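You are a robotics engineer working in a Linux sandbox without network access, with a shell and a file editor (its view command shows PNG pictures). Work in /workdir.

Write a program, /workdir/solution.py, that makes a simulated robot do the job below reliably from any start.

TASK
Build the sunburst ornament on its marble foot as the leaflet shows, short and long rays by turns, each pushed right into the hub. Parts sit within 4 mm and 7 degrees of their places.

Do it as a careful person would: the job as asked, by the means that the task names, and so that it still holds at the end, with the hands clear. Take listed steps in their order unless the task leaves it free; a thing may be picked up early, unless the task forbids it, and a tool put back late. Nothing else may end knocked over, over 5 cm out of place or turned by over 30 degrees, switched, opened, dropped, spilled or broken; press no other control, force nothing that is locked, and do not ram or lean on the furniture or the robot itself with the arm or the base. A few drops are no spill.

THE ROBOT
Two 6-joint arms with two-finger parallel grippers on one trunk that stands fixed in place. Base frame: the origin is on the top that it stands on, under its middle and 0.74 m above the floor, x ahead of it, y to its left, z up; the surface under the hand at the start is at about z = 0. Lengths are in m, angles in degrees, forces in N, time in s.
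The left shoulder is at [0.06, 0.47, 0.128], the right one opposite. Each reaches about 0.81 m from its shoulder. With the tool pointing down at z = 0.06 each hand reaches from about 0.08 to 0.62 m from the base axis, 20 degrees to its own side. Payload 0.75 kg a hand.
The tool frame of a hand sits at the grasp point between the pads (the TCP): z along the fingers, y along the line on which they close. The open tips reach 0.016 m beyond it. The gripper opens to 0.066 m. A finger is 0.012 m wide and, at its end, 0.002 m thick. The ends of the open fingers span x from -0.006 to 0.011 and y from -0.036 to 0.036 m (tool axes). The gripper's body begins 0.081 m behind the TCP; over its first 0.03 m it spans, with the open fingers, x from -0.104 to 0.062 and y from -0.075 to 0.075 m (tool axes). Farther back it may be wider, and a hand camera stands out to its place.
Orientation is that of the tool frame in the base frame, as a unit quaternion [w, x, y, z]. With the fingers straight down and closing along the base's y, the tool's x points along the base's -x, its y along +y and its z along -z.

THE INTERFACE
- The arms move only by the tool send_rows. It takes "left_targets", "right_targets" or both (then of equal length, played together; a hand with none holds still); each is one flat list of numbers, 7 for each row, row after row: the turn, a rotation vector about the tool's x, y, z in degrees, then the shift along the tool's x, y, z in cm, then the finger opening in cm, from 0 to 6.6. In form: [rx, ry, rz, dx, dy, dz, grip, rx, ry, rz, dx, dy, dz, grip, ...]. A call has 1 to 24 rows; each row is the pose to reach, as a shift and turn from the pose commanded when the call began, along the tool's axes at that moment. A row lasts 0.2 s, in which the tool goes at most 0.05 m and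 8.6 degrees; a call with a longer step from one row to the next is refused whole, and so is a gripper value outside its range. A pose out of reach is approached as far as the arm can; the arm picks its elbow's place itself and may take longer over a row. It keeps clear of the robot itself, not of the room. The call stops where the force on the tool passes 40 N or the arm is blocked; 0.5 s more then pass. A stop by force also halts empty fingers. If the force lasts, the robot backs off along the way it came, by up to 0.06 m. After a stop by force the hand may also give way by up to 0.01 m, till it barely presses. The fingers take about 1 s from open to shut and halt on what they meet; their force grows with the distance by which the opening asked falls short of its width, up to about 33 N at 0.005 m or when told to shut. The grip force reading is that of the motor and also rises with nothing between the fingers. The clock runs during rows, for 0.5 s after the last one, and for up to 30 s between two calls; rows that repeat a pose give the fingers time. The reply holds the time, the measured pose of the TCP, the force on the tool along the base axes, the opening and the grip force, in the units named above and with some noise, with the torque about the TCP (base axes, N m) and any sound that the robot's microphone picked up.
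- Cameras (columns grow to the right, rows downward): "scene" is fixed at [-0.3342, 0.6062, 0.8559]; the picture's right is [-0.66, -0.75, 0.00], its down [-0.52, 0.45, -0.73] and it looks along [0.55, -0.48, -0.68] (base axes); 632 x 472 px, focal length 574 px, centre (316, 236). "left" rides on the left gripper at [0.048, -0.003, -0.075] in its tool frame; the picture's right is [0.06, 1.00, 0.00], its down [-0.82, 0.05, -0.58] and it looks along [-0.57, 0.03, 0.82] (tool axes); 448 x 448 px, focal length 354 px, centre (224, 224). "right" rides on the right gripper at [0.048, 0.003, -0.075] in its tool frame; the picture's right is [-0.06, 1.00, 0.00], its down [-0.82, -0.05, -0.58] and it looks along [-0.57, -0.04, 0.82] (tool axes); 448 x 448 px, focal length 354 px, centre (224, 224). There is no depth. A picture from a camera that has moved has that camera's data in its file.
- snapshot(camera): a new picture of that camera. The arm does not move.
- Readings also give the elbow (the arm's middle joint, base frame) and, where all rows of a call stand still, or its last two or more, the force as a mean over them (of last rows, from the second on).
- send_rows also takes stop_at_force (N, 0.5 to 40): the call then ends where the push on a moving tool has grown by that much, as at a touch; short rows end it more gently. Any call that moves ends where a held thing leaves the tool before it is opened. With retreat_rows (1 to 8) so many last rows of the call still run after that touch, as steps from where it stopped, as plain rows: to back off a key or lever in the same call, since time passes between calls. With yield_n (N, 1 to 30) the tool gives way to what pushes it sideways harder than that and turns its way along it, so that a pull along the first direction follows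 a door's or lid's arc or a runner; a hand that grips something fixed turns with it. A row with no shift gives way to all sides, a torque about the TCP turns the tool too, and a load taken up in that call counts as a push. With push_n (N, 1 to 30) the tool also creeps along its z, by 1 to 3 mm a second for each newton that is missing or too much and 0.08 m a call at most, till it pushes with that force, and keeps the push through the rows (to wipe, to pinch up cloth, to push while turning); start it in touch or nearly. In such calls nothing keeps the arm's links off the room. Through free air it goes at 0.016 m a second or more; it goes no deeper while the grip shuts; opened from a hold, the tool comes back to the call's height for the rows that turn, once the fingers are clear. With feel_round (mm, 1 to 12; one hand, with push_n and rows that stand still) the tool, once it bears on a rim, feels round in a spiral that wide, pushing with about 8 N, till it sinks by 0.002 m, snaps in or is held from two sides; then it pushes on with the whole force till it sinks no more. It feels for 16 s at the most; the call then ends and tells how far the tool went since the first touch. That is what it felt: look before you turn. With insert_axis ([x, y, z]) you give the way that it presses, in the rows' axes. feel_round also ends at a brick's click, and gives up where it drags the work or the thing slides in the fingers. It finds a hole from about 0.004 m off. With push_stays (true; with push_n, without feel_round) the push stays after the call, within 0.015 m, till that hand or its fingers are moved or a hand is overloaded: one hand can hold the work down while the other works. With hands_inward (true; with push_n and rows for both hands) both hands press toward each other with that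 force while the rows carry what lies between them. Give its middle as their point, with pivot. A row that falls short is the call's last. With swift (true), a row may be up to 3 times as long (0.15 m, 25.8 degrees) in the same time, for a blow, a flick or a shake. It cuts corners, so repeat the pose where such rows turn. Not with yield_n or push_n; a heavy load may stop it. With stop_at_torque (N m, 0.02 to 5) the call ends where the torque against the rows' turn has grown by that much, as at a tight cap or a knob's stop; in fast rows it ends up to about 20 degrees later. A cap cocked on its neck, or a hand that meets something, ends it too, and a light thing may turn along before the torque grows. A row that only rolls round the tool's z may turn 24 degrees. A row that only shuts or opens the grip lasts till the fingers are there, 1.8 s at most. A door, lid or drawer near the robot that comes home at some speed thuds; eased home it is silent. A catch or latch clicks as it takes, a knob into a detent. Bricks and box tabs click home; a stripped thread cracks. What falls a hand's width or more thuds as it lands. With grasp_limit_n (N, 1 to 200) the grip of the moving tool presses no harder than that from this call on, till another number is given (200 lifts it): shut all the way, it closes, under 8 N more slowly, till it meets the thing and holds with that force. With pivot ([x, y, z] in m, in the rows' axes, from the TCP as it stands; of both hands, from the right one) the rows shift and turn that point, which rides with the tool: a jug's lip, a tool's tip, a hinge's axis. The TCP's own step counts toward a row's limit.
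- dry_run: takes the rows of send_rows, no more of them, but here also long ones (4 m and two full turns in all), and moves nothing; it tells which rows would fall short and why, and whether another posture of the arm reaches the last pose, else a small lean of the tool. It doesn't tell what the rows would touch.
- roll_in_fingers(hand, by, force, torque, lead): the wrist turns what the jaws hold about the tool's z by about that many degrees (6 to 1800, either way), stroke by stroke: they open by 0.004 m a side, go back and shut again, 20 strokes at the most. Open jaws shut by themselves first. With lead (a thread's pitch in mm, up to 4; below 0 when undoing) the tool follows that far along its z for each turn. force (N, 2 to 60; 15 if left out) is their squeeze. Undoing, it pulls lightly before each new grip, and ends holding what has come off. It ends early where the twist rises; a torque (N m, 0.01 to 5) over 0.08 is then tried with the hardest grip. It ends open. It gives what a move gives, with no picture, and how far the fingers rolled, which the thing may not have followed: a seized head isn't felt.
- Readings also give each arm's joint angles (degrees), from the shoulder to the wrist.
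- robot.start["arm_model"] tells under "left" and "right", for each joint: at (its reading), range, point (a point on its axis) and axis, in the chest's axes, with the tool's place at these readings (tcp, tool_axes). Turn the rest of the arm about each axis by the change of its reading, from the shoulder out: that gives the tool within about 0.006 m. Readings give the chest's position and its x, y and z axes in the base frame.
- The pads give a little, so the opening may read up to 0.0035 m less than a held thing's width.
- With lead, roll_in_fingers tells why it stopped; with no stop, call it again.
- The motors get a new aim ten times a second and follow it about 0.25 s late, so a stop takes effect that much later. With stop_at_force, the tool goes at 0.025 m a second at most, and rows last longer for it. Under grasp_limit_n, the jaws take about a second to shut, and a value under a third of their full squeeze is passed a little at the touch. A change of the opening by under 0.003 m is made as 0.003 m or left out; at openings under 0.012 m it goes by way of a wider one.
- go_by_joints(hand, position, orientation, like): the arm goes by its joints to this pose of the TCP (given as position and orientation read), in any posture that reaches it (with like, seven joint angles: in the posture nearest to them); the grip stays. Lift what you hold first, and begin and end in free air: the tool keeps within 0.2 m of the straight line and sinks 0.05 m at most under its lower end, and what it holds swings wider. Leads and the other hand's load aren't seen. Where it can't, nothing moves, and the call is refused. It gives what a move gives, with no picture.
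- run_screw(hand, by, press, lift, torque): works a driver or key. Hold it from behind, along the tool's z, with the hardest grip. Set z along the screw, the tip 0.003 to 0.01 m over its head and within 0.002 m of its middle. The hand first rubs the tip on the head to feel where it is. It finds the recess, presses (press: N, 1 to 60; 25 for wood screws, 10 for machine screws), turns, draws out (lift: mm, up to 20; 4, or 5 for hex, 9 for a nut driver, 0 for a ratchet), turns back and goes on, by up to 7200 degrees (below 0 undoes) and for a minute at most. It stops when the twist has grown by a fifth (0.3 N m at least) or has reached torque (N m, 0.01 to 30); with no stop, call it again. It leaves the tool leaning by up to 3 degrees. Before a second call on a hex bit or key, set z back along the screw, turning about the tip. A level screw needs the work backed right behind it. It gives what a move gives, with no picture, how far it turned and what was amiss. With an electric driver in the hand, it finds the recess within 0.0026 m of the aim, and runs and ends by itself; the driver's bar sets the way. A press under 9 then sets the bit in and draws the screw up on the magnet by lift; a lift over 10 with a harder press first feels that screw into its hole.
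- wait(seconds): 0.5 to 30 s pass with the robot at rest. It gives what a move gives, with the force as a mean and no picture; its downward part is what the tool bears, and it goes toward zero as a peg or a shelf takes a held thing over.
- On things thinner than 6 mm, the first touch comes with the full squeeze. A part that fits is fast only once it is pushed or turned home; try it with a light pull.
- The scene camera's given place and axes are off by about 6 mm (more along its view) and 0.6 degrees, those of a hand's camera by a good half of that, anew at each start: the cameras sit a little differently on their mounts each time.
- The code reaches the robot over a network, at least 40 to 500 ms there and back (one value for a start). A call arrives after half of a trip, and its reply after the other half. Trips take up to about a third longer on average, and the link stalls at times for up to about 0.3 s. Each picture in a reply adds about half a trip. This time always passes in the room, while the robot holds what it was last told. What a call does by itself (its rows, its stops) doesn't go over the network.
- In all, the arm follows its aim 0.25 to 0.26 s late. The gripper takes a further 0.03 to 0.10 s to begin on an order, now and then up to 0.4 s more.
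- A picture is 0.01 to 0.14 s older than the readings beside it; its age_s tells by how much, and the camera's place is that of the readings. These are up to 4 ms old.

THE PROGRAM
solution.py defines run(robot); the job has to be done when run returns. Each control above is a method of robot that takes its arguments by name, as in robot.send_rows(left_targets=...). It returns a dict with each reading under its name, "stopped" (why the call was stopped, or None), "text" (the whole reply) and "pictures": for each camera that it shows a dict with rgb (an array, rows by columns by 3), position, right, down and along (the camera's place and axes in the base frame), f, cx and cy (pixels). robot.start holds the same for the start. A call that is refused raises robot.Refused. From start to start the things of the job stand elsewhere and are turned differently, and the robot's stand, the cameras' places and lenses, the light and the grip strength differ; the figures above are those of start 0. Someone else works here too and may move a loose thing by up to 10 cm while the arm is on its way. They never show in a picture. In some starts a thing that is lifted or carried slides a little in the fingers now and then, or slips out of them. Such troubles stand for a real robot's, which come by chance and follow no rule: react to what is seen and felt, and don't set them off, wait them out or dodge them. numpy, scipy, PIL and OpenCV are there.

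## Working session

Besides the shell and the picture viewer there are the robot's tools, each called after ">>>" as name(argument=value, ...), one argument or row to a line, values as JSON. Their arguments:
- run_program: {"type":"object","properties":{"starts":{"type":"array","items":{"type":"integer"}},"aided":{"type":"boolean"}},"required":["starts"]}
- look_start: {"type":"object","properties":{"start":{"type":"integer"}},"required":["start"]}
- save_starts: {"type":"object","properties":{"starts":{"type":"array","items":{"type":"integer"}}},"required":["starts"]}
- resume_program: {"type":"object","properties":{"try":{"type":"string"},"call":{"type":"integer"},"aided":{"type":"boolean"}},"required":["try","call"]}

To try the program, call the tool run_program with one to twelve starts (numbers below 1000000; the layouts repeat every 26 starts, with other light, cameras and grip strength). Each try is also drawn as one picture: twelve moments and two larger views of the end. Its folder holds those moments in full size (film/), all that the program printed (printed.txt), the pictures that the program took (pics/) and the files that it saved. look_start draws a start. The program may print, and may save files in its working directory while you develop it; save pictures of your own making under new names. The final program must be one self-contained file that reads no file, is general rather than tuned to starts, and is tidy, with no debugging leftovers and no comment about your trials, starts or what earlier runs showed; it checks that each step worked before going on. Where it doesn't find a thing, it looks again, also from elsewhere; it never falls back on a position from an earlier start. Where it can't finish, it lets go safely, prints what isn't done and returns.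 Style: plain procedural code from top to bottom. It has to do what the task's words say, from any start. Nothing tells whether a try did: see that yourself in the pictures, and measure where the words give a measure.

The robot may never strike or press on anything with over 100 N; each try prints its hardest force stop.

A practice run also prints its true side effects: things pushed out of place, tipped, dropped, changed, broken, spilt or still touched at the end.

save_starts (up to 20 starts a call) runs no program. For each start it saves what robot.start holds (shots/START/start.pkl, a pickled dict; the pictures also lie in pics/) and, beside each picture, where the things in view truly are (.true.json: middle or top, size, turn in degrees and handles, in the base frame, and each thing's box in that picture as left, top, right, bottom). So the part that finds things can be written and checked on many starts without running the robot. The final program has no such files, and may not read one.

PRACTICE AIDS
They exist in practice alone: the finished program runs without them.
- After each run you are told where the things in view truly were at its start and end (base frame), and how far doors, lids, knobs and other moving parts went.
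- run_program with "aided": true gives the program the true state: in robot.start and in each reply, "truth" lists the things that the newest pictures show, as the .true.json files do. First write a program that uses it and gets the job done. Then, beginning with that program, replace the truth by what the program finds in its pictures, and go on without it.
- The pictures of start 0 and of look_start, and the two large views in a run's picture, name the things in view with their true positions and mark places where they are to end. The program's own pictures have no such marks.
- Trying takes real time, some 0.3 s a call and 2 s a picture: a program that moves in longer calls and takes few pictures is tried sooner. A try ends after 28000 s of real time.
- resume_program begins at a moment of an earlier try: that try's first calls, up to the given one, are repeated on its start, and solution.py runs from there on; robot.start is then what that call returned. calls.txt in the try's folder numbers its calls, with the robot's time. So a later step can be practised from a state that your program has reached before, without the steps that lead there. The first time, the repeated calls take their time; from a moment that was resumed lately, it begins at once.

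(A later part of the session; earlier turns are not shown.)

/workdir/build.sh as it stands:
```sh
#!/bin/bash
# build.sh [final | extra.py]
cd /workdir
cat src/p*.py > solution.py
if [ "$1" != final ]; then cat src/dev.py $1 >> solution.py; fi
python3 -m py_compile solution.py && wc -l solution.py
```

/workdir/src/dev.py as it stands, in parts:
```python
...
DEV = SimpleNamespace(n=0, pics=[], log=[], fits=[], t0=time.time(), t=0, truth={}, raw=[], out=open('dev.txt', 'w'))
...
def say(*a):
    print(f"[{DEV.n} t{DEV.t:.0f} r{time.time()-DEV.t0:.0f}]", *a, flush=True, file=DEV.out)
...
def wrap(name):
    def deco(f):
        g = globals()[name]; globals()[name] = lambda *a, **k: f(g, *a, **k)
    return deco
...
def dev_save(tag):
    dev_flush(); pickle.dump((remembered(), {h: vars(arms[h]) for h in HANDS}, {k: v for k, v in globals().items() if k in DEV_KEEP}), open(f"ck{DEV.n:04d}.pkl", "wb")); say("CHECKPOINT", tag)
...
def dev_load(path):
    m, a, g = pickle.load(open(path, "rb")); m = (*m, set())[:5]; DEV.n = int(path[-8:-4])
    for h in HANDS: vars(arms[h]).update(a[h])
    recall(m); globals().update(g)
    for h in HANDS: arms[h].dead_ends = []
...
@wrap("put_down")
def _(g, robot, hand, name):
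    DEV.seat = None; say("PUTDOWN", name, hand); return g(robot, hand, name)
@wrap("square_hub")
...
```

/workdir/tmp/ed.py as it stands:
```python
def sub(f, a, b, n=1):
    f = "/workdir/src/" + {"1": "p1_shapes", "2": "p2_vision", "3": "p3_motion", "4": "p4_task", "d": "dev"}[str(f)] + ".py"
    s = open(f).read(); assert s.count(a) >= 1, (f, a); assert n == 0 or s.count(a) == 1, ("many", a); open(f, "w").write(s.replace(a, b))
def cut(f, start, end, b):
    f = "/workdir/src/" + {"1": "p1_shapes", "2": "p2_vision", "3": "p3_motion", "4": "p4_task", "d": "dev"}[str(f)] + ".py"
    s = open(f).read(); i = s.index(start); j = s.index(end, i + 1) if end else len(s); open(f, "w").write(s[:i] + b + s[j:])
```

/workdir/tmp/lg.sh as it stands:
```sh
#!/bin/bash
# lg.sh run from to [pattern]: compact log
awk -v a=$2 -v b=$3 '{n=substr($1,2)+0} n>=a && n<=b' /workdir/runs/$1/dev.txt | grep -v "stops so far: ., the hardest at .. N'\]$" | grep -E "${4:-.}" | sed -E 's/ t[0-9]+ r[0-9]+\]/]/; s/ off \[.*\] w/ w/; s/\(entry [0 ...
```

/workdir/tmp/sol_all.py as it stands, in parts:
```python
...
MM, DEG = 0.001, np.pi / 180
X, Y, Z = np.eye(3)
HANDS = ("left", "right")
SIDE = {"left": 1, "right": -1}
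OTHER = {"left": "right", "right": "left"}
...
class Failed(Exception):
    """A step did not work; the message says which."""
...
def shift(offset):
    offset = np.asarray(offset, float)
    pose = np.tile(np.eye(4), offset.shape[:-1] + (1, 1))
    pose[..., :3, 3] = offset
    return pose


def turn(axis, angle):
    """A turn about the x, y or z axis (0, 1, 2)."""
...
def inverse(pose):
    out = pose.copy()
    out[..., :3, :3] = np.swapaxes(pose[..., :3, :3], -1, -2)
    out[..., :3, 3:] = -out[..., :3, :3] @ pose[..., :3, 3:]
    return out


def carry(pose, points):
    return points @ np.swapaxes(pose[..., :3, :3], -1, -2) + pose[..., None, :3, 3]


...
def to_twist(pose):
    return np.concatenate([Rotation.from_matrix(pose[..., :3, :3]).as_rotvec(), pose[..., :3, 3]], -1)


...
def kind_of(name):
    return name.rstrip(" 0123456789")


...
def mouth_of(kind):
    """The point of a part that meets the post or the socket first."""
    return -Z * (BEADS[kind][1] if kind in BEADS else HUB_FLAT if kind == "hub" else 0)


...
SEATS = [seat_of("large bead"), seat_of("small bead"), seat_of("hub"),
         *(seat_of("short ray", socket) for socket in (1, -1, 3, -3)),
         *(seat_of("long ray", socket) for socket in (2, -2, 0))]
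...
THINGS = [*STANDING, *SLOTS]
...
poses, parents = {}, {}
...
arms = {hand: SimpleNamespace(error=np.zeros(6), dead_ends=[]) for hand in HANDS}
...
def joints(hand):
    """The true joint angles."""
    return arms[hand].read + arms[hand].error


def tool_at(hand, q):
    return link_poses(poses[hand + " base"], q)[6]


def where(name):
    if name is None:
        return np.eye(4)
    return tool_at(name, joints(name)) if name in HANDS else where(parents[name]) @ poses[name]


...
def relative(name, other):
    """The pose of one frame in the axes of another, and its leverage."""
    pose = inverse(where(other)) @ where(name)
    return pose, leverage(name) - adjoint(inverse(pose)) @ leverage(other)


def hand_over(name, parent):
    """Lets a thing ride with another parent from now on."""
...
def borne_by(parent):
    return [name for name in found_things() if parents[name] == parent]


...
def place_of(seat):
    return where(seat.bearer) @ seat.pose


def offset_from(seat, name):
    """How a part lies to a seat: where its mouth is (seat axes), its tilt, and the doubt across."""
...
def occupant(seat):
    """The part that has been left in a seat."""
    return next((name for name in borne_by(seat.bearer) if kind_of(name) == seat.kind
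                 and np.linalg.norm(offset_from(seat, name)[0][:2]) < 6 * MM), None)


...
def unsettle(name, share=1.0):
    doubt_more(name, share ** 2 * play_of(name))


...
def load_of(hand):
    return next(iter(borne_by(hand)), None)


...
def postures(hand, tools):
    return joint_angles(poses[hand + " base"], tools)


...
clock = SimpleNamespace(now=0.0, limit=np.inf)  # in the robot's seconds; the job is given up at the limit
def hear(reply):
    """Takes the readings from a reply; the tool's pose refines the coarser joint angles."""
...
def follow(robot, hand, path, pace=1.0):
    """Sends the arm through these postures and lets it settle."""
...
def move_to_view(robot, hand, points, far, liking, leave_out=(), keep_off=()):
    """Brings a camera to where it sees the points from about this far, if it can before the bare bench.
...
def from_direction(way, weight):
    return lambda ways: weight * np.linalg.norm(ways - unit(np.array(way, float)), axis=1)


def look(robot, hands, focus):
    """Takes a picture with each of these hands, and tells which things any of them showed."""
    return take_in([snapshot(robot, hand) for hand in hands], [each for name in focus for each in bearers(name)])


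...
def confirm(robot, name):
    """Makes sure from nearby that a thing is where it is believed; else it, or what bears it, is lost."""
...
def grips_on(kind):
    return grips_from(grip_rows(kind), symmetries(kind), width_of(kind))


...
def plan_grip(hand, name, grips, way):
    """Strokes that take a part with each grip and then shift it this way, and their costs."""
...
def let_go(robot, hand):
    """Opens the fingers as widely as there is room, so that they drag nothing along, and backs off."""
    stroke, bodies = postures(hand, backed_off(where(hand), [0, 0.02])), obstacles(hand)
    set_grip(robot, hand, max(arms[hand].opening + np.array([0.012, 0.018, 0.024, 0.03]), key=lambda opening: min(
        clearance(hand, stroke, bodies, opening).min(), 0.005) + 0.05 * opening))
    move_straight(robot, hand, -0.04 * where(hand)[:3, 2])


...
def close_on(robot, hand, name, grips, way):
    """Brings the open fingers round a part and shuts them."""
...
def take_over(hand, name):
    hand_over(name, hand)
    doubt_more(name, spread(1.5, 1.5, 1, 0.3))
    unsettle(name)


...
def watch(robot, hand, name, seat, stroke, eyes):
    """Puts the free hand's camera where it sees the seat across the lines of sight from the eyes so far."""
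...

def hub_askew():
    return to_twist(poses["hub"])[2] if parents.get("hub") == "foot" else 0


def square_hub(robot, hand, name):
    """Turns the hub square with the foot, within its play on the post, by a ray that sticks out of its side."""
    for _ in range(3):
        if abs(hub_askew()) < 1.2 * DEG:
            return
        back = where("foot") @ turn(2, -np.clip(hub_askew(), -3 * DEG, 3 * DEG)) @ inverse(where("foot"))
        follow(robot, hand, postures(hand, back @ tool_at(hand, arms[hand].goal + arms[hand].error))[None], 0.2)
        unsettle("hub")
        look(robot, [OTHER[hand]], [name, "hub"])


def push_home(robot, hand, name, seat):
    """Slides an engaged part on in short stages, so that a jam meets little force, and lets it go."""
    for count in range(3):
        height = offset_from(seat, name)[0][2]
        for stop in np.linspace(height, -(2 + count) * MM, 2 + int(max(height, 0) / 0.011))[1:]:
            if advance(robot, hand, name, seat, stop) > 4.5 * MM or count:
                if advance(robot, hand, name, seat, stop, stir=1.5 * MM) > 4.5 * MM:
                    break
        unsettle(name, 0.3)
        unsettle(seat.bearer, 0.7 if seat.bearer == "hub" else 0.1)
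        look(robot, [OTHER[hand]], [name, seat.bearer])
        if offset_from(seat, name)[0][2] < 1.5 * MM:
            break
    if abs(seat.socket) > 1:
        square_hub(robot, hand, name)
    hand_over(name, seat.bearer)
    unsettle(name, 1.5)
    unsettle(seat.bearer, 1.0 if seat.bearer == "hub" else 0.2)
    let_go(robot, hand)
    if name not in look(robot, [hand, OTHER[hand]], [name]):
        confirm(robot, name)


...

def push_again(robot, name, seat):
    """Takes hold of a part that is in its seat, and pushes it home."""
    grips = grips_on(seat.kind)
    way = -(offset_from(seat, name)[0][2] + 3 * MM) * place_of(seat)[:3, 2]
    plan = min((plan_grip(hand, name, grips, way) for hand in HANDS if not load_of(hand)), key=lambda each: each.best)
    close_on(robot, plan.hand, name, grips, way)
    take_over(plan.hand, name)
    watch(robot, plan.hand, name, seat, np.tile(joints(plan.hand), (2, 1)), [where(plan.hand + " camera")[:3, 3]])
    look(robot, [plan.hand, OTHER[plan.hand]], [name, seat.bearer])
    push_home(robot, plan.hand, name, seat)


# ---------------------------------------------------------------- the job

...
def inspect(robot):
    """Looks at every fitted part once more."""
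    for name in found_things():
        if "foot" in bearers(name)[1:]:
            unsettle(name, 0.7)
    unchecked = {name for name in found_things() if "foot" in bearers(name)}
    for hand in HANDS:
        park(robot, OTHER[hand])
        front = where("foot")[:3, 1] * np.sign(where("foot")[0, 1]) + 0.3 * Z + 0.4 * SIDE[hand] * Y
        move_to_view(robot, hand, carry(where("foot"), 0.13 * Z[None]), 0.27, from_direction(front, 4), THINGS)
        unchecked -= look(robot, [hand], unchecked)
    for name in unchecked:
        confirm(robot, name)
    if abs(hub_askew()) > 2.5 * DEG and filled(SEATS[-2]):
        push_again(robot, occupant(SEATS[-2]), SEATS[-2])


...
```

View /workdir/runs/037_start79/film.png

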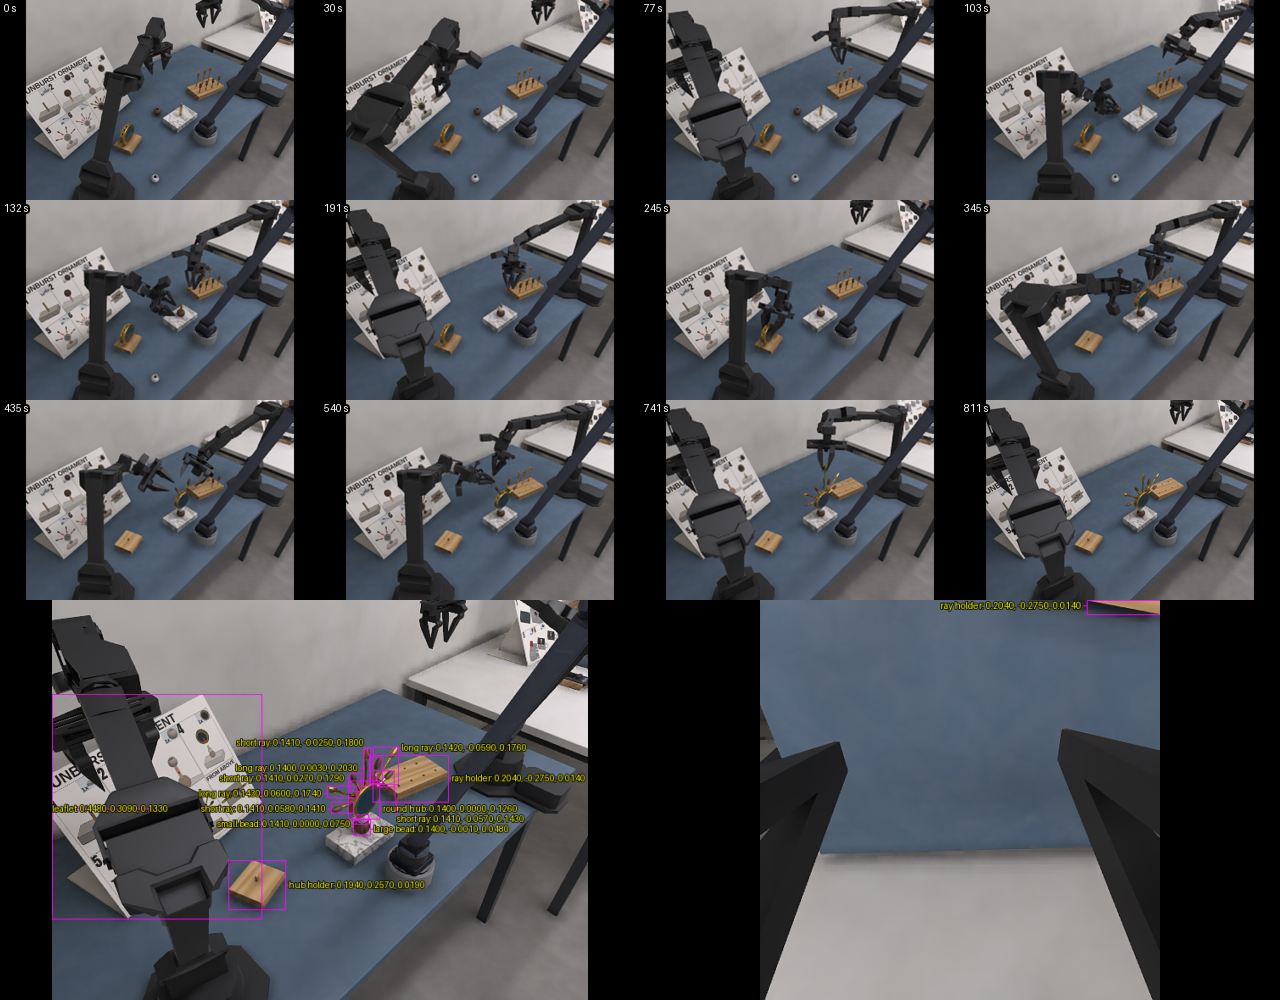

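```bash
cd /workdir && for r in runs/037_*; do echo -n "${r:9} "; grep -E "FITTED (hub|short|long)|inspected" $r/dev.txt | sed -E 's/.*rot \[ *([-0-9.e]+) +([-0-9.e]+) +([-0-9.e]+) *\].*/\2/' | tr '\n' ' '; echo -n " | "; grep -E "INSERT (short|long)" $r/dev.txt | sed -E 's/.* (l|r)[a-z]+$/\1/' | tr -d '\n'; echo; done; W=210 tmp/lg.sh 037_start82 290 420 | grep -v "^\[[0-9]*\] pic" | tail -75
```

```text
start57 0.91 0.77 -0.35 1.15 -0.56 2.97 -0.71 -0.72 -0.9  | rrrlrrr
start78 0.71 0.76 -0.81 0.44 0.99 2.39 0.86 -0.84 -0.86  | rrrlrlr
start79 0.98 0.49 -1.09 0.43 -0.74 2.69 -1.01 -0.87 -0.82  | rlrlrlr
start81 -0.55 0.34 1.11 1.24 0.89 2.86 -0.81 -0.91 -0.92  | rrrlrrr
start82 -0.13 1.17 1.11 0.92 -0.01 2.84 -1.01 -1.1 -1.18  | rlrlrlr
start85 -1.08 0.51 -0.58 1.32 -1.19 2.74 -0.89 -0.9 -0.93  | rrrlrrr
start89 -0.94 0.52 1.17 0.84 -0.99 2.67 -0.88 -0.92 -1.13  | rrrlrlr
start91 -0.86 0.65 1.17 1.48 1.3 3.16 -0.69 -0.18 -0.22  | rrrlrlr
start92 -0.87 0.51 -0.18 1.39 -0.43 2.8 -0.68 -0.7 -0.86  | rrrlrrr
start97 -1.09 0.85 0.44 0.16 -0.87 2.33 0.26 -0.83 -0.75  | rlrlrrr
[330] go approach left [-68. 33. 66. -28. 53. 51.] cost 2.7 best 2.7 of 100
[334] creep 3 calls; miss [ 0.5 -0.03 0.65] rot [-0.25 0.05 -0.05]
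[336] grip left 0 -> 9.5 mm 26.3 N
[338] in hand pad [ 9.29 0.21 91.78] lean -39 roll -1 w 9.5
[338] INSERT long ray 0 left
[340] mouth [-1.44 -0.8 43.19] tilt 0.2 +-4.49 F [1.7, 1.1, 4.9] w 9.5
[340] go engage left [ -49. -33. 151. -106. 51. 130.] cost 0.9 best 0.9 of 21
[344] grip right 66 -> 66.0 mm 0.1 N
[344] go move_to_view right [ 58. 34. 65. 65. 81. 120.] cost 3.4 best 3.4 of 125
[346] seen [-0.14 -0.55 42.19] tilt 1.0 +-0.30
[347] mouth [ 0.04 0.49 25.67] tilt 0.3 +-0.28 F [0.8, 0.3, 4.3] w 9.5
[347] creep 1 calls; miss [-0.36 0.47 -0.58] rot [-0.3 -0.07 0.14]
[349] seen [-0.3 0.99 26.96] tilt 0.4 +-0.25
[350] mouth [-0.23 -0.56 25.57] tilt 0.2 +-0.25 F [2.6, 1.0, 4.6] w 9.5
[350] creep 1 calls; miss [-0.26 -0.61 -0.51] rot [ 0.24 -0.05 -0.05]
[352] seen [-0.26 -0.53 25.55] tilt 0.2 +-0.19
[353] mouth [ 8.07 4.51 20.89] tilt 1.4 +-0.19 F [-3.9, 11.8, 7.0] w 9.3
[354] mouth [ 2.24 0.73 17.46] tilt 0.6 +-0.19 F [7.7, -7.2, -0.3] w 9.2
[355] seen [ 2.3 1.68 17.16] tilt 0.8 +-1.84
[356] mouth [4.81 0.93 8.94] tilt 0.7 +-1.84 F [-1.9, 4.4, 1.3] w 9.2
[357] mouth [ 4.33 1.45 -0.22] tilt 0.9 +-1.83 F [-5.3, 7.5, 1.1] w 9.2
[358] seen [1.58 1.91 0.05] tilt 1.0 +-1.86
[358] SQUARE 1.2 -> 1.2
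[359] grip left 39 -> 39.1 mm 0.0 N
[362] seen [1.23 1.2 0.86] tilt 4.0 +-0.33
[362] FITTED long ray 0 -2 [1.23 1.2 0.86] True hub [ -0.73 0.54 125.52] rot [-0.14 -1.01 0.65]
[362] CHECKPOINT fitted long ray 0
[362] PICK long ray 1 right skew 0
[363] grip right 29 -> 29.0 mm 0.1 N
[367] go approach right [ 43. 20. 93. 31. 104. -140.] cost 2.6 best 2.6 of 460
[370] creep 2 calls; miss [ 0.28 -0.52 -0.6 ] rot [0.36 0.01 0.01]
[372] grip right 0 -> 11.4 mm 26.0 N
[374] in hand pad [ 1.51 -4.59 94.93] lean -51 roll -1 w 11.4
[374] INSERT long ray 1 right
[376] mouth [ 1.62 -0.62 39.42] tilt 0.5 +-4.61 F [0.3, -1.5, 2.1] w 11.4
[376] go engage right [ 68. 15. 72. 45. 68. -66.] cost 0.7 best 0.7 of 9
[379] grip left 66 -> 66.0 mm 0.1 N
[379] go move_to_view left [-48. -13. 122. -58. 57. 148.] cost 3.5 best 3.5 of 24
[381] seen [ 0.69 -1.05 37.88] tilt 0.4 +-0.20
[382] mouth [ 1.43 0.15 24.44] tilt 0.3 +-0.19 F [6.1, 17.0, 4.1] w 11.4
[383] mouth [ 0.45 -0.34 24.23] tilt 0.2 +-0.19 F [7.0, 16.5, 3.6] w 11.4
[383] creep 2 calls; miss [0.7 0.54 0.36] rot [0.04 0.19 0.07]
[385] seen [ 0.53 -0.21 24.32] tilt 0.2 +-0.15
[386] mouth [-0.23 -0. 15.03] tilt 0.1 +-0.14 F [0.4, 1.4, 5.2] w 11.4
[387] seen [-0.16 0.01 15.06] tilt 0.1 +-0.14
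[388] mouth [0.12 0.05 4.18] tilt 0.2 +-0.14 F [2.4, 2.8, 5.1] w 11.4
[389] mouth [-2.19 -0.95 0.31] tilt 0.6 +-0.14 F [2.0, 5.5, 8.3] w 11.4
[390] seen [-0.34 0.25 0.52] tilt 0.7 +-0.43
[391] grip right 41 -> 41.4 mm 0.1 N
[394] seen [-0.24 0. 0.14] tilt 1.0 +-0.22
[394] FITTED long ray 1 0 [-0.24 0. 0.14] True hub [ -0.82 0.57 125.36] rot [-0.02 -1.1 0.59]
[394] CHECKPOINT fitted long ray 1
[394] INSPECT
[398] go move_to_view left [-42. 23. 78. -43. 98. 137.] cost 2.0 best 2.0 of 72
[405] grip right 66 -> 66.0 mm 0.0 N
[405] go move_to_view right [ 41. 41. 80. 88. 100. 89.] cost 1.2 best 1.2 of 142
[406] inspected [np.True_, np.True_, np.True_, np.True_, np.True_, np.True_, np.True_, np.True_, np.True_, np.True_] [ -0.95 0.4 125.55] rot [-0.18 -1.18 0.11]
[406] BACK hub holder astray [0.06 0.84] 0s
[408] foot on None [133.59 50.53 -0.14] rot [ 0.05 -0.01 -90.01]
[408] hub holder on None [ 27.09 286.15 -0.05] rot [ 0.01 0.01 -60.71]
[408] ray holder on None [ 179.31 -173.07 0.16] rot [ -0.01 -0.06 -107.41]
[408] leaflet on None [433.16 419.22 -0.08] rot [ -0.04 0.02 -84.43]
[408] large bead on foot [ 0.68 -0.19 48.92] rot [ 0.95 -0.01 -0.59]
[408] small bead on foot [ 0.47 -0. 74.71] rot [ 0.01 -0.19 -1.5 ]
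[408] hub on foot [ -0.95 0.4 125.55] rot [-0.18 -1.18 0.11]
[408] short ray 0 on hub [-7.87 0.29 18.83] rot [ 0.94 -27.16 -0.15]
[408] short ray 1 on hub [-19.34 0.92 6.93] rot [ 1.06 -75.21 0.35]
[408] short ray 2 on hub [19.31 0.51 6.58] rot [ 1.48 75.29 -2.28]
[408] short ray 3 on hub [ 7.61 0.2 18.77] rot [ 0.18 27.66 1.8 ]
[408] long ray 0 on hub [-14.79 0.87 14.68] rot [ -1.21 -51.45 2.02]
[408] long ray 1 on hub [-0.1 0.08 20.46] rot [ 0.08 -0.91 0.53]
[408] long ray 2 on hub [14.58 -0.21 14.08] rot [ 0.63 51.55 0.19]
[408] left [-0.24 0.07 -0.2 0.54 2.65 -3.41] +- [0.3 0.04 0.01 0.01 0.01 0.33] cam [-1.9 1.8 -3.86] rot [-0.26 -0.05 0.12]
[408] right [-0.7 0.33 0.11 2.83 1.93 -2.54] +- [0.3 0.05 0.01 0.01 0.01 0.33] cam [-3.75 0.51 2.88] rot [-0.07 -0.3 0.16]
[408] END
```

```bash
cd /workdir/tmp && cat > x_lean.py <<'EOF'


def dev_lean(robot, hand, tag):
    for n in ["hub", *borne_by("hub")]:
        if parents[n] not in HANDS: unsettle(n, 0.7)
    look(robot, [hand], ["hub"])
    d = to_twist(inverse(SEATS[2].pose) @ relative("hub", "foot")[0]); top = occupant(SEATS[-1])
    say("LEAN", tag, (d[3:] * 1000).round(2), (d[:3] / DEG).round(2), "top", top and round(to_twist(poses[top])[1] / DEG, 1))


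def dev_main(robot):
    dev_load("/workdir/runs/037_start82/ck0394.pkl"); DEV.last = robot.start; hear(robot.start); clock.limit = np.inf
    seat = SEATS[-1]; name = occupant(seat); hand = "right"; other = "left"
    for out, back in ((4, -0.5), (4, 0.3), (-4, 0.5), (0, 0), (4, -1.2)):
        close_on(robot, hand, name, grips_on(seat.kind), 0 * Z)
        take_over(hand, name)
        front = where("foot")[:3, 1] * np.sign(where("foot")[0, 1]) + 0.3 * Z + 0.4 * SIDE[other] * Y
        move_to_view(robot, other, carry(where("foot"), 0.1 * Z[None]), 0.22, from_direction(front, 4), THINGS)
        look(robot, [hand, other], [name, "hub"])
        dev_lean(robot, other, "held")
        for dx in (out, back):
            goal = where("foot") @ shift(dx * MM * X) @ SEATS[2].pose @ seat.pose
            tool = goal @ turn(2, to_twist(inverse(goal) @ where(name))[2]) @ inverse(poses[name])
            follow(robot, hand, postures(hand, tool[None]), 0.2)
            say("tip", (inverse(goal) @ where(name))[:3, 3] * 1000, DEV.last[hand + "_contact_force"])
            dev_lean(robot, other, f"dx {dx}")
        hand_over(name, "hub"); unsettle(name, 1.5)
        let_go(robot, hand)
        dev_lean(robot, other, "free")
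        for _ in range(2):
            hear(robot.wait(seconds=15)); dev_lean(robot, other, "later")
EOF
cd .. && ./build.sh tmp/x_lean.py && sed -n 392,397p runs/037_start82/calls.txt | cut -c1-100
```

```text
2486 solution.py
392 823.4 s send_rows
393 823.8 s snapshot
394 824.4 s snapshot
395 829.9 s send_rows
396 833.4 s send_rows
397 833.8 s dry_run
```

>>> resume_program(
  try="037_start82",
  call=394,
)

```text
start 82: the program ran to its end; ended at 1164 s after 117 calls; force stops 0; side effects: none; picture: runs/038_start82/film.png
truly, at the start (base frame, m): large bead middle [0.26, 0.218, 0.016], turned -26.0 degrees; small bead middle [0.283, 0.114, 0.011], turned -96.0 degrees; round hub middle [0.036, 0.284, 0.064], turned -79.0 degrees; short ray middle [0.18, -0.103, 0.049], turned -107.0 degrees; long ray middle [0.221, -0.141, 0.066], turned -107.0 degrees; short ray middle [0.167, -0.145, 0.049], turned -107.0 degrees; long ray middle [0.208, -0.181, 0.066], turned -107.0 degrees; short ray middle [0.154, -0.187, 0.049], turned -107.0 degrees; long ray middle [0.198, -0.225, 0.066], turned -107.0 degrees; short ray middle [0.141, -0.229, 0.049], turned -107.0 degrees; ray holder middle [0.185, -0.174, 0.014], turned -107.0 degrees; marble foot middle [0.14, 0.05, 0.053], turned -90.0 degrees; leaflet middle [0.435, 0.409, 0.133], turned -84.0 degrees; hub holder middle [0.036, 0.284, 0.019], turned -79.0 degrees
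truly, at the end (base frame, m): large bead middle [0.14, 0.049, 0.048], turned 3.0 degrees; small bead middle [0.14, 0.049, 0.075], turned -125.0 degrees; round hub middle [0.14, 0.05, 0.126], turned 90.0 degrees; short ray middle [0.14, 0.077, 0.179], turned -167.0 degrees; long ray middle [0.14, 0.11, 0.174], turned -114.0 degrees; short ray middle [0.14, 0.108, 0.141], turned -177.0 degrees; long ray middle [0.14, 0.052, 0.203], turned -157.0 degrees; short ray middle [0.138, -0.007, 0.143], turned -46.0 degrees; long ray middle [0.139, -0.009, 0.176], turned 9.0 degrees; short ray middle [0.14, 0.025, 0.18], turned -42.0 degrees; marble foot middle [0.14, 0.05, 0.053], turned -90.0 degrees; ray holder middle [0.185, -0.174, 0.014], turned -107.0 degrees; hub holder middle [0.033, 0.285, 0.019], turned -61.0 degrees; leaflet middle [0.435, 0.409, 0.133], turned -84.0 degrees
```

```bash
cd /workdir && W=170 tmp/lg.sh 038_start82 0 2000 "LEAN|tip|Error|Failed"
```

```text
[406] LEAN held [-0.94 0.06 0.17] [ 0.39 -1.07 -0.32] top None
[407] tip [-0.43 0.66 1.34] [6.8, 16.3, 3.6]
[408] LEAN dx 4 [ 0.84 -0.28 0.25] [ 1. 1.82 -1.2 ] top None
[409] tip [1.93 0.48 0.36] [-3.3, -11.8, -0.3]
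[410] LEAN dx -0.5 [0.17 0.12 0.39] [ 0.2 0.14 -1.36] top None
[413] LEAN free [-0.14 0.34 0.49] [-0.23 -0.86 -1.37] top -1.5
[415] LEAN later [-0.03 0.5 0.72] [-0.69 -0.87 -1.22] top -1.9
[417] LEAN later [ 0.08 -0.11 0.35] [ 0.36 -0.72 -1.3 ] top -1.3
[431] LEAN held [-0.04 -0.01 0.44] [-0.11 -1.09 -1.16] top None
[432] tip [-0.96 -0.11 0.52] [6.8, 15.5, 2.3]
[433] LEAN dx 4 [ 0.95 -0.35 0.42] [ 0.43 0.94 -1.06] top None
[434] tip [1.16 1.05 0.06] [-6.4, -13.9, 0.3]
[435] LEAN dx 0.3 [ 0.59 -0.13 0.41] [ 0.11 0.04 -0.89] top None
[438] LEAN free [ 0.99 -0.39 0.08] [ 0.49 0.99 -0.84] top 2.9
[440] LEAN later [ 0.89 -0.53 0.09] [ 0.64 0.94 -0.9 ] top 2.3
[442] LEAN later [ 0.88 -0.4 0.18] [ 0.35 0.93 -1.14] top 2.2
[454] LEAN held [0.69 0.03 0.4 ] [-0.17 0.54 -1.62] top None
[455] tip [0.79 1.16 0.61] [-5.1, -12.2, 1.0]
[456] LEAN dx -4 [ 0.12 -0.17 0.39] [ 0.14 -0.71 -1.55] top None
[457] tip [-1.67 0.83 0.7 ] [4.9, 14.9, 1.2]
[458] LEAN dx 0.5 [ 0.92 -0.11 0.57] [-0.14 0.98 -1.48] top None
[461] LEAN free [ 0.78 -0.33 0.4 ] [-0.02 0.96 -1.59] top -1.0
[463] LEAN later [ 1.01 -0.09 0.45] [-0.58 1.15 -1.66] top 1.1
[465] LEAN later [ 1.1 -0.27 0.41] [-0.31 1.31 -1.52] top 0.9
[477] LEAN held [ 0.79 -0.42 0.15] [ 0.2 1.11 -1.48] top None
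[478] tip [-0.14 1.17 0.83] [-5.1, -11.6, 0.2]
[479] LEAN dx 0 [ 0.43 -0.75 0.19] [ 0.76 0.45 -1.57] top None
[480] tip [-0.11 1.26 0.93] [4.7, 13.9, 1.6]
[481] LEAN dx 0 [ 0.51 -0.76 0.23] [ 0.73 0.67 -1.64] top None
[484] LEAN free [ 0.76 -0.78 0.23] [ 0.67 1.32 -1.69] top 0.8
[486] LEAN later [ 0.84 -0.72 0.34] [ 0.55 1.5 -1.58] top 0.9
[488] LEAN later [ 0.91 -0.87 0.12] [ 0.78 1.63 -1.41] top 0.9
[500] LEAN held [ 0.5 -0.36 0.21] [ 0.52 1.31 -1.34] top None
[501] tip [0.61 2.08 1.04] [0.0, 1.5, -4.7]
[502] LEAN dx 4 [ 1.16 -0.26 0.26] [ 0.5 2.21 -1.22] top None
[503] tip [1.92 0.85 0.94] [-4.2, -11.8, 0.3]
[504] LEAN dx -1.2 [ 0.02 -0.18 0.38] [ 0.4 -0.2 -1.37] top None
[507] LEAN free [-0. -0.05 0.41] [ 0.25 -0.36 -1.47] top -1.4
[509] LEAN later [-0.03 -0.04 0.48] [ 0.26 -0.43 -1.49] top -0.9
[511] LEAN later [ 0.06 -0.13 0.44] [ 0.38 -0.4 -1.41] top -1.2
```

```bash
cd /workdir && cp -r src src_037 && cd tmp && cat > e5.py <<'EOF'
from ed import *
cut(4, 'def hub_askew():', 'def push_home(', '''def hub_turn(axis):
    """How far the hub is turned about an axis of the foot, within its play on the post."""
    return to_twist(poses["hub"])[axis] if parents.get("hub") == "foot" else 0


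def turn_hub(robot, hand, axis, angle):
    """Turns the hub about its bottom by a ray that this hand holds, while the other hand watches."""
    pivot = place_of(SEATS[2]) @ shift(mouth_of("hub"))
    tool = pivot @ turn(axis, angle) @ inverse(pivot) @ tool_at(hand, arms[hand].goal + arms[hand].error)
    follow(robot, hand, postures(hand, tool)[None], 0.2)
    unsettle("hub")
    if "hub" not in look(robot, [OTHER[hand]], [load_of(hand), "hub"]):
        raise Failed("the hub is out of sight")


def square_hub(robot, hand):
    """Turns the hub square with the foot by a ray that sticks out of its side."""
    for _ in range(3):
        if abs(hub_turn(2)) > 1.2 * DEG:
            turn_hub(robot, hand, 2, -np.clip(hub_turn(2), -3 * DEG, 3 * DEG))


''')
sub(4, '''        square_hub(robot, hand, name)
    hand_over(name, seat.bearer)
    unsettle(name, 1.5)
    unsettle(seat.bearer, 1.0 if seat.bearer == "hub" else 0.2)
    let_go(robot, hand)
    if name not in look(robot, [hand, OTHER[hand]], [name]):
        confirm(robot, name)
''', '''        square_hub(robot, hand)
    leave(robot, hand, name, seat)
''')
sub(4, '''def push_home(robot''', '''def leave(robot, hand, name, seat):
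    """Lets go of a part in its seat, and looks how it has settled."""
    hand_over(name, seat.bearer)
    unsettle(name, 1.5)
    unsettle(seat.bearer, 1.0 if seat.bearer == "hub" else 0.2)
    let_go(robot, hand)
    if name not in look(robot, [hand, OTHER[hand]], [name]):
        confirm(robot, name)


def push_home(robot''')
sub(4, '''    if "hub" not in look(robot, [OTHER[hand]], [load_of(hand), "hub"]):
        raise Failed("the hub is out of sight")
''', '''    look(robot, [OTHER[hand]], [load_of(hand), "hub"])
''')
cut(4, 'def push_again(', '# ---------------------------------------------------------------- the job', '''def take_hold(robot, name, way):
    """Grips a part that is in its seat, so that it can be shifted this way, and tells with which hand."""
    grips = grips_on(kind_of(name))
    plan = min((plan_grip(hand, name, grips, way) for hand in HANDS if not load_of(hand)), key=lambda each: each.best)
    close_on(robot, plan.hand, name, grips, way)
    take_over(plan.hand, name)
    return plan.hand


def push_again(robot, name, seat):
    hand = take_hold(robot, name, -(offset_from(seat, name)[0][2] + 3 * MM) * place_of(seat)[:3, 2])
    watch(robot, hand, name, seat, np.tile(joints(hand), (2, 1)), [where(hand + " camera")[:3, 3]])
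    look(robot, [hand, OTHER[hand]], [name, seat.bearer])
    push_home(robot, hand, name, seat)


def face_ornament(robot, hand):
    front = where("foot")[:3, 1] * np.sign(where("foot")[0, 1]) + 0.3 * Z + 0.4 * SIDE[hand] * Y
    move_to_view(robot, hand, carry(where("foot"), 0.13 * Z[None]), 0.27, from_direction(front, 4), THINGS)


def stand_upright(robot):
    """Takes the lean out of the hub, by its top ray.

    Left to itself the hub rocks to one side. Tipped the other way as far as it goes, its bottom
    slides over; eased back from there, it comes to rest upright against the post.
    """
    seat = SEATS[-1]
    name = occupant(seat)
    side = np.sign(relative(name, "foot")[0][0, 2])
    hand = take_hold(robot, name, 0 * Z)
    face_ornament(robot, OTHER[hand])
    look(robot, [hand, OTHER[hand]], [name, "hub"])
    for way, lean, share, steps in ((-side, 2.4 * DEG, 1, 4), (side, 0.05 * DEG, 0.8, 7)):
        for _ in range(steps):
            left = lean - way * hub_turn(1)
            if left > 0:
                turn_hub(robot, hand, 1, way * (share * min(left, 4 * DEG) + 0.4 * DEG))
    leave(robot, hand, name, seat)


''')
sub(4, '''        front = where("foot")[:3, 1] * np.sign(where("foot")[0, 1]) + 0.3 * Z + 0.4 * SIDE[hand] * Y
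        move_to_view(robot, hand, carry(where("foot"), 0.13 * Z[None]), 0.27, from_direction(front, 4), THINGS)
        unchecked''', '''        face_ornament(robot, hand)
        unchecked''')
sub(4, 'abs(hub_askew())', 'abs(hub_turn(2))')
sub('d', '''def _(g, robot, hand, name):
    a = hub_askew(); g(robot, hand, name); say(f"SQUARE {a/DEG:.1f} -> {hub_askew()/DEG:.1f}")''', '''def _(g, robot, hand):
    a = hub_turn(2); g(robot, hand); say(f"SQUARE {a/DEG:.1f} -> {hub_turn(2)/DEG:.1f}")
def dev_hub():
    d = to_twist(inverse(SEATS[2].pose) @ poses["hub"]); return f"{(d[3:] * 1000).round(2)} {(d[:3] / DEG).round(2)}"
@wrap("turn_hub")
def _(g, robot, hand, axis, angle):
    g(robot, hand, axis, angle); say(f"LEAN step {axis} {angle/DEG:.1f}", dev_hub(), DEV.last[hand + "_contact_force"], "tip", offset_from(SEATS[-1], load_of(hand))[0] * 1000)
@wrap("stand_upright")
def _(g, robot):
    DEV.seat = None; say("LEAN before", dev_hub()); g(robot); say("LEAN after", dev_hub(), "top", round(to_twist(poses[occupant(SEATS[-1])])[1] / DEG, 1)); dev_save("upright")''')
EOF
python3 e5.py; cat > x_lean.py <<'EOF'


def dev_main(robot):
    dev_load("/workdir/runs/037_start82/ck0394.pkl"); DEV.last = robot.start; hear(robot.start); clock.limit = np.inf
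    for _ in range(4):
        stand_upright(robot)
        hear(robot.wait(seconds=15))
        inspect(robot); say("LEAN inspected", dev_hub())
EOF
cd .. && ./build.sh tmp/x_lean.py
```

```text
2510 solution.py
```

>>> resume_program(
  try="037_start82",
  call=394,
)

```text
start 82: the program ran to its end; ended at 1272 s after 172 calls; force stops 0; side effects: none; picture: runs/039_start82/film.png
truly, at the start (base frame, m): large bead middle [0.26, 0.218, 0.016], turned -26.0 degrees; small bead middle [0.283, 0.114, 0.011], turned -96.0 degrees; round hub middle [0.036, 0.284, 0.064], turned -79.0 degrees; short ray middle [0.18, -0.103, 0.049], turned -107.0 degrees; long ray middle [0.221, -0.141, 0.066], turned -107.0 degrees; short ray middle [0.167, -0.145, 0.049], turned -107.0 degrees; long ray middle [0.208, -0.181, 0.066], turned -107.0 degrees; short ray middle [0.154, -0.187, 0.049], turned -107.0 degrees; long ray middle [0.198, -0.225, 0.066], turned -107.0 degrees; short ray middle [0.141, -0.229, 0.049], turned -107.0 degrees; ray holder middle [0.185, -0.174, 0.014], turned -107.0 degrees; marble foot middle [0.14, 0.05, 0.053], turned -90.0 degrees; leaflet middle [0.435, 0.409, 0.133], turned -84.0 degrees; hub holder middle [0.036, 0.284, 0.019], turned -79.0 degrees
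truly, at the end (base frame, m): large bead middle [0.14, 0.049, 0.048], turned 3.0 degrees; small bead middle [0.14, 0.049, 0.075], turned -125.0 degrees; round hub middle [0.14, 0.05, 0.126], turned 90.0 degrees; short ray middle [0.14, 0.077, 0.179], turned -167.0 degrees; long ray middle [0.14, 0.111, 0.174], turned -114.0 degrees; short ray middle [0.14, 0.108, 0.141], turned -177.0 degrees; long ray middle [0.141, 0.054, 0.203], turned -160.0 degrees; short ray middle [0.139, -0.007, 0.143], turned -46.0 degrees; long ray middle [0.139, -0.008, 0.176], turned 9.0 degrees; short ray middle [0.141, 0.025, 0.18], turned -42.0 degrees; marble foot middle [0.14, 0.05, 0.053], turned -90.0 degrees; ray holder middle [0.185, -0.174, 0.014], turned -107.0 degrees; leaflet middle [0.435, 0.409, 0.133], turned -84.0 degrees; hub holder middle [0.033, 0.285, 0.019], turned -61.0 degrees
```

```bash
cd /workdir && W=170 tmp/lg.sh 039_start82 0 2000 "LEAN|Error|Failed|go approach"
```

```text
[394] LEAN before [-0.82 0.57 0.36] [-0.02 -1.1 0.59]
[399] go approach left [-64. -11. 103. -35. 63. 59.] cost 1.8 best 1.8 of 635
[411] LEAN step 1 3.6 [0.47 0.56 0.33] [-0.35 1.2 0.63] [-3.9, 10.9, -5.6] tip [0.51 0.72 0.87]
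[413] LEAN step 1 1.6 [0.79 0.5 0.31] [-0.5 2.08 0.42] [-4.2, 9.5, -5.4] tip [1.44 0.82 1.43]
[415] LEAN step 1 0.7 [0.94 0.57 0.32] [-0.78 2.19 0.15] [-3.2, 10.5, -5.3] tip [0.52 1.89 1.66]
[417] LEAN step 1 0.6 [0.92 0.42 0.25] [-0.6 2.03 -0.08] [-3.9, 11.0, -5.7] tip [0.33 1.91 1.7 ]
[419] LEAN step 1 -2.1 [0.16 0.49 0.13] [-0.84 0.77 -0.01] [5.0, -12.8, 3.1] tip [0.61 2.64 7.17]
[421] LEAN step 1 -1.1 [-0.31 0.58 0.31] [-1.13 -0.42 0.11] [3.8, -13.0, 3.7] tip [0.14 2.32 7.26]
[425] LEAN after [-0.25 0.32 0.26] [-0.25 -0.6 0.21] top -1.0
[440] LEAN inspected [0.03 0.7 0.3 ] [-0.77 -0.49 -0.28]
[440] LEAN before [0.03 0.7 0.3 ] [-0.77 -0.49 -0.28]
[443] go approach left [-63. -10. 102. -35. 64. 60.] cost 1.9 best 1.9 of 645
[453] LEAN step 1 3.3 [0.31 0.59 0.24] [-0.46 0.88 0.01] [-4.8, 10.3, -6.3] tip [-0.22 -0.2 2.68]
[455] LEAN step 1 1.9 [1.05 0.3 0.45] [-0.32 2.21 -0.03] [-3.1, 11.1, -6.4] tip [0.58 0.14 2.27]
[457] LEAN step 1 0.6 [0.95 0.32 0.05] [-0.57 2.19 -0.06] [-4.0, 10.6, -6.5] tip [-0.25 0.51 3.03]
[459] LEAN step 1 0.6 [0.86 0.19 0.32] [-0.49 2.28 -0.01] [-4.2, 10.2, -5.9] tip [-0.26 0.54 2.86]
[461] LEAN step 1 -2.3 [-0.09 0.63 0.11] [-1.48 0.44 0.08] [4.7, -12.7, 3.9] tip [0.29 0.71 6.64]
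[463] LEAN step 1 -0.8 [-0.09 0.47 0.04] [-1.49 0.14 0.19] [3.4, -13.6, 2.9] tip [0.16 1.5 6.69]
[465] LEAN step 1 -0.6 [-0.53 0.56 0.1 ] [-1.74 -0.44 0.23] [4.8, -12.6, 3.5] tip [-0.07 1.38 6.74]
[469] LEAN after [-0.14 0.77 0.49] [-1.36 -0.65 0.2 ] top -1.9
[483] LEAN inspected [-0.12 0.58 0.3 ] [-1.22 -0.69 -0.36]
[483] LEAN before [-0.12 0.58 0.3 ] [-1.22 -0.69 -0.36]
[486] go approach left [-67. -7. 94. -25. 71. 50.] cost 1.8 best 1.8 of 652
[496] LEAN step 1 3.4 [0.32 0.97 0.39] [-1.86 0.5 -0.32] [-4.0, 11.3, -5.5] tip [ 0.67 -0.14 1.17]
[498] LEAN step 1 2.3 [0.74 0.92 0.45] [-1.95 1.62 -0.23] [-4.2, 11.7, -6.2] tip [1.49 0.15 1.03]
[500] LEAN step 1 1.2 [1.4 0.96 0.6 ] [-2.12 2.98 -0.17] [-2.3, 8.4, -2.4] tip [0.23 0.93 2.07]
[502] LEAN step 1 -2.8 [0.2 0.58 0.09] [-1.73 0.65 -0.15] [3.7, -14.0, 3.7] tip [0.5 1.18 6.73]
[504] LEAN step 1 -1.0 [-0.15 0.44 0.09] [-1.78 -0.2 -0.13] [4.4, -13.6, 4.6] tip [0.37 1.52 7.12]
[508] LEAN after [-0.42 0.44 0.2 ] [-1.21 -0.88 -0.05] top 2.2
[521] LEAN inspected [-0.28 0.31 0.28] [-1.07 -0.75 -0.6 ]
[521] LEAN before [-0.28 0.31 0.28] [-1.07 -0.75 -0.6 ]
[524] go approach left [-64. -7. 96. -33. 69. 58.] cost 1.9 best 1.9 of 625
[536] LEAN step 1 -2.2 [-0.68 0.38 0.26] [-1.04 -1.22 -0.15] [5.4, -12.4, 3.6] tip [-0.38 -0.18 4.78]
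[538] LEAN step 1 -1.6 [-1.38 0.41 0.33] [-1.01 -2.13 -0.26] [4.7, -12.2, 3.4] tip [-0.18 -0.65 4.95]
[540] LEAN step 1 -0.7 [-1.59 0.27 0.28] [-0.88 -2.35 -0.21] [5.4, -12.9, 2.4] tip [-0.21 -0.72 4.64]
[542] LEAN step 1 -0.5 [-1.87 0.12 0.36] [-0.63 -2.63 -0.2 ] [5.0, -12.6, 3.0] tip [ 0.05 -1.08 4.23]
[544] LEAN step 1 2.5 [-0.87 0.16 0.19] [-0.89 -0.42 -0.06] [-4.4, 10.6, -4.5] tip [-0.22 -1.52 0.81]
[546] LEAN step 1 0.8 [-0.48 -0.16 0.36] [-0.71 0.03 -0. ] [-4.8, 9.8, -5.1] tip [-0.07 -0.43 0.6 ]
[548] LEAN step 1 0.4 [-0.41 -0.2 0.28] [-0.85 0.29 -0.04] [-4.3, 9.1, -4.4] tip [ 0.08 -0.44 0.74]
[552] LEAN after [-0.81 0.13 0.36] [-1.04 -0.87 -0.05] top -3.0
[566] LEAN inspected [-0.52 0.16 0.52] [-0.99 -0.66 -0.34]
```

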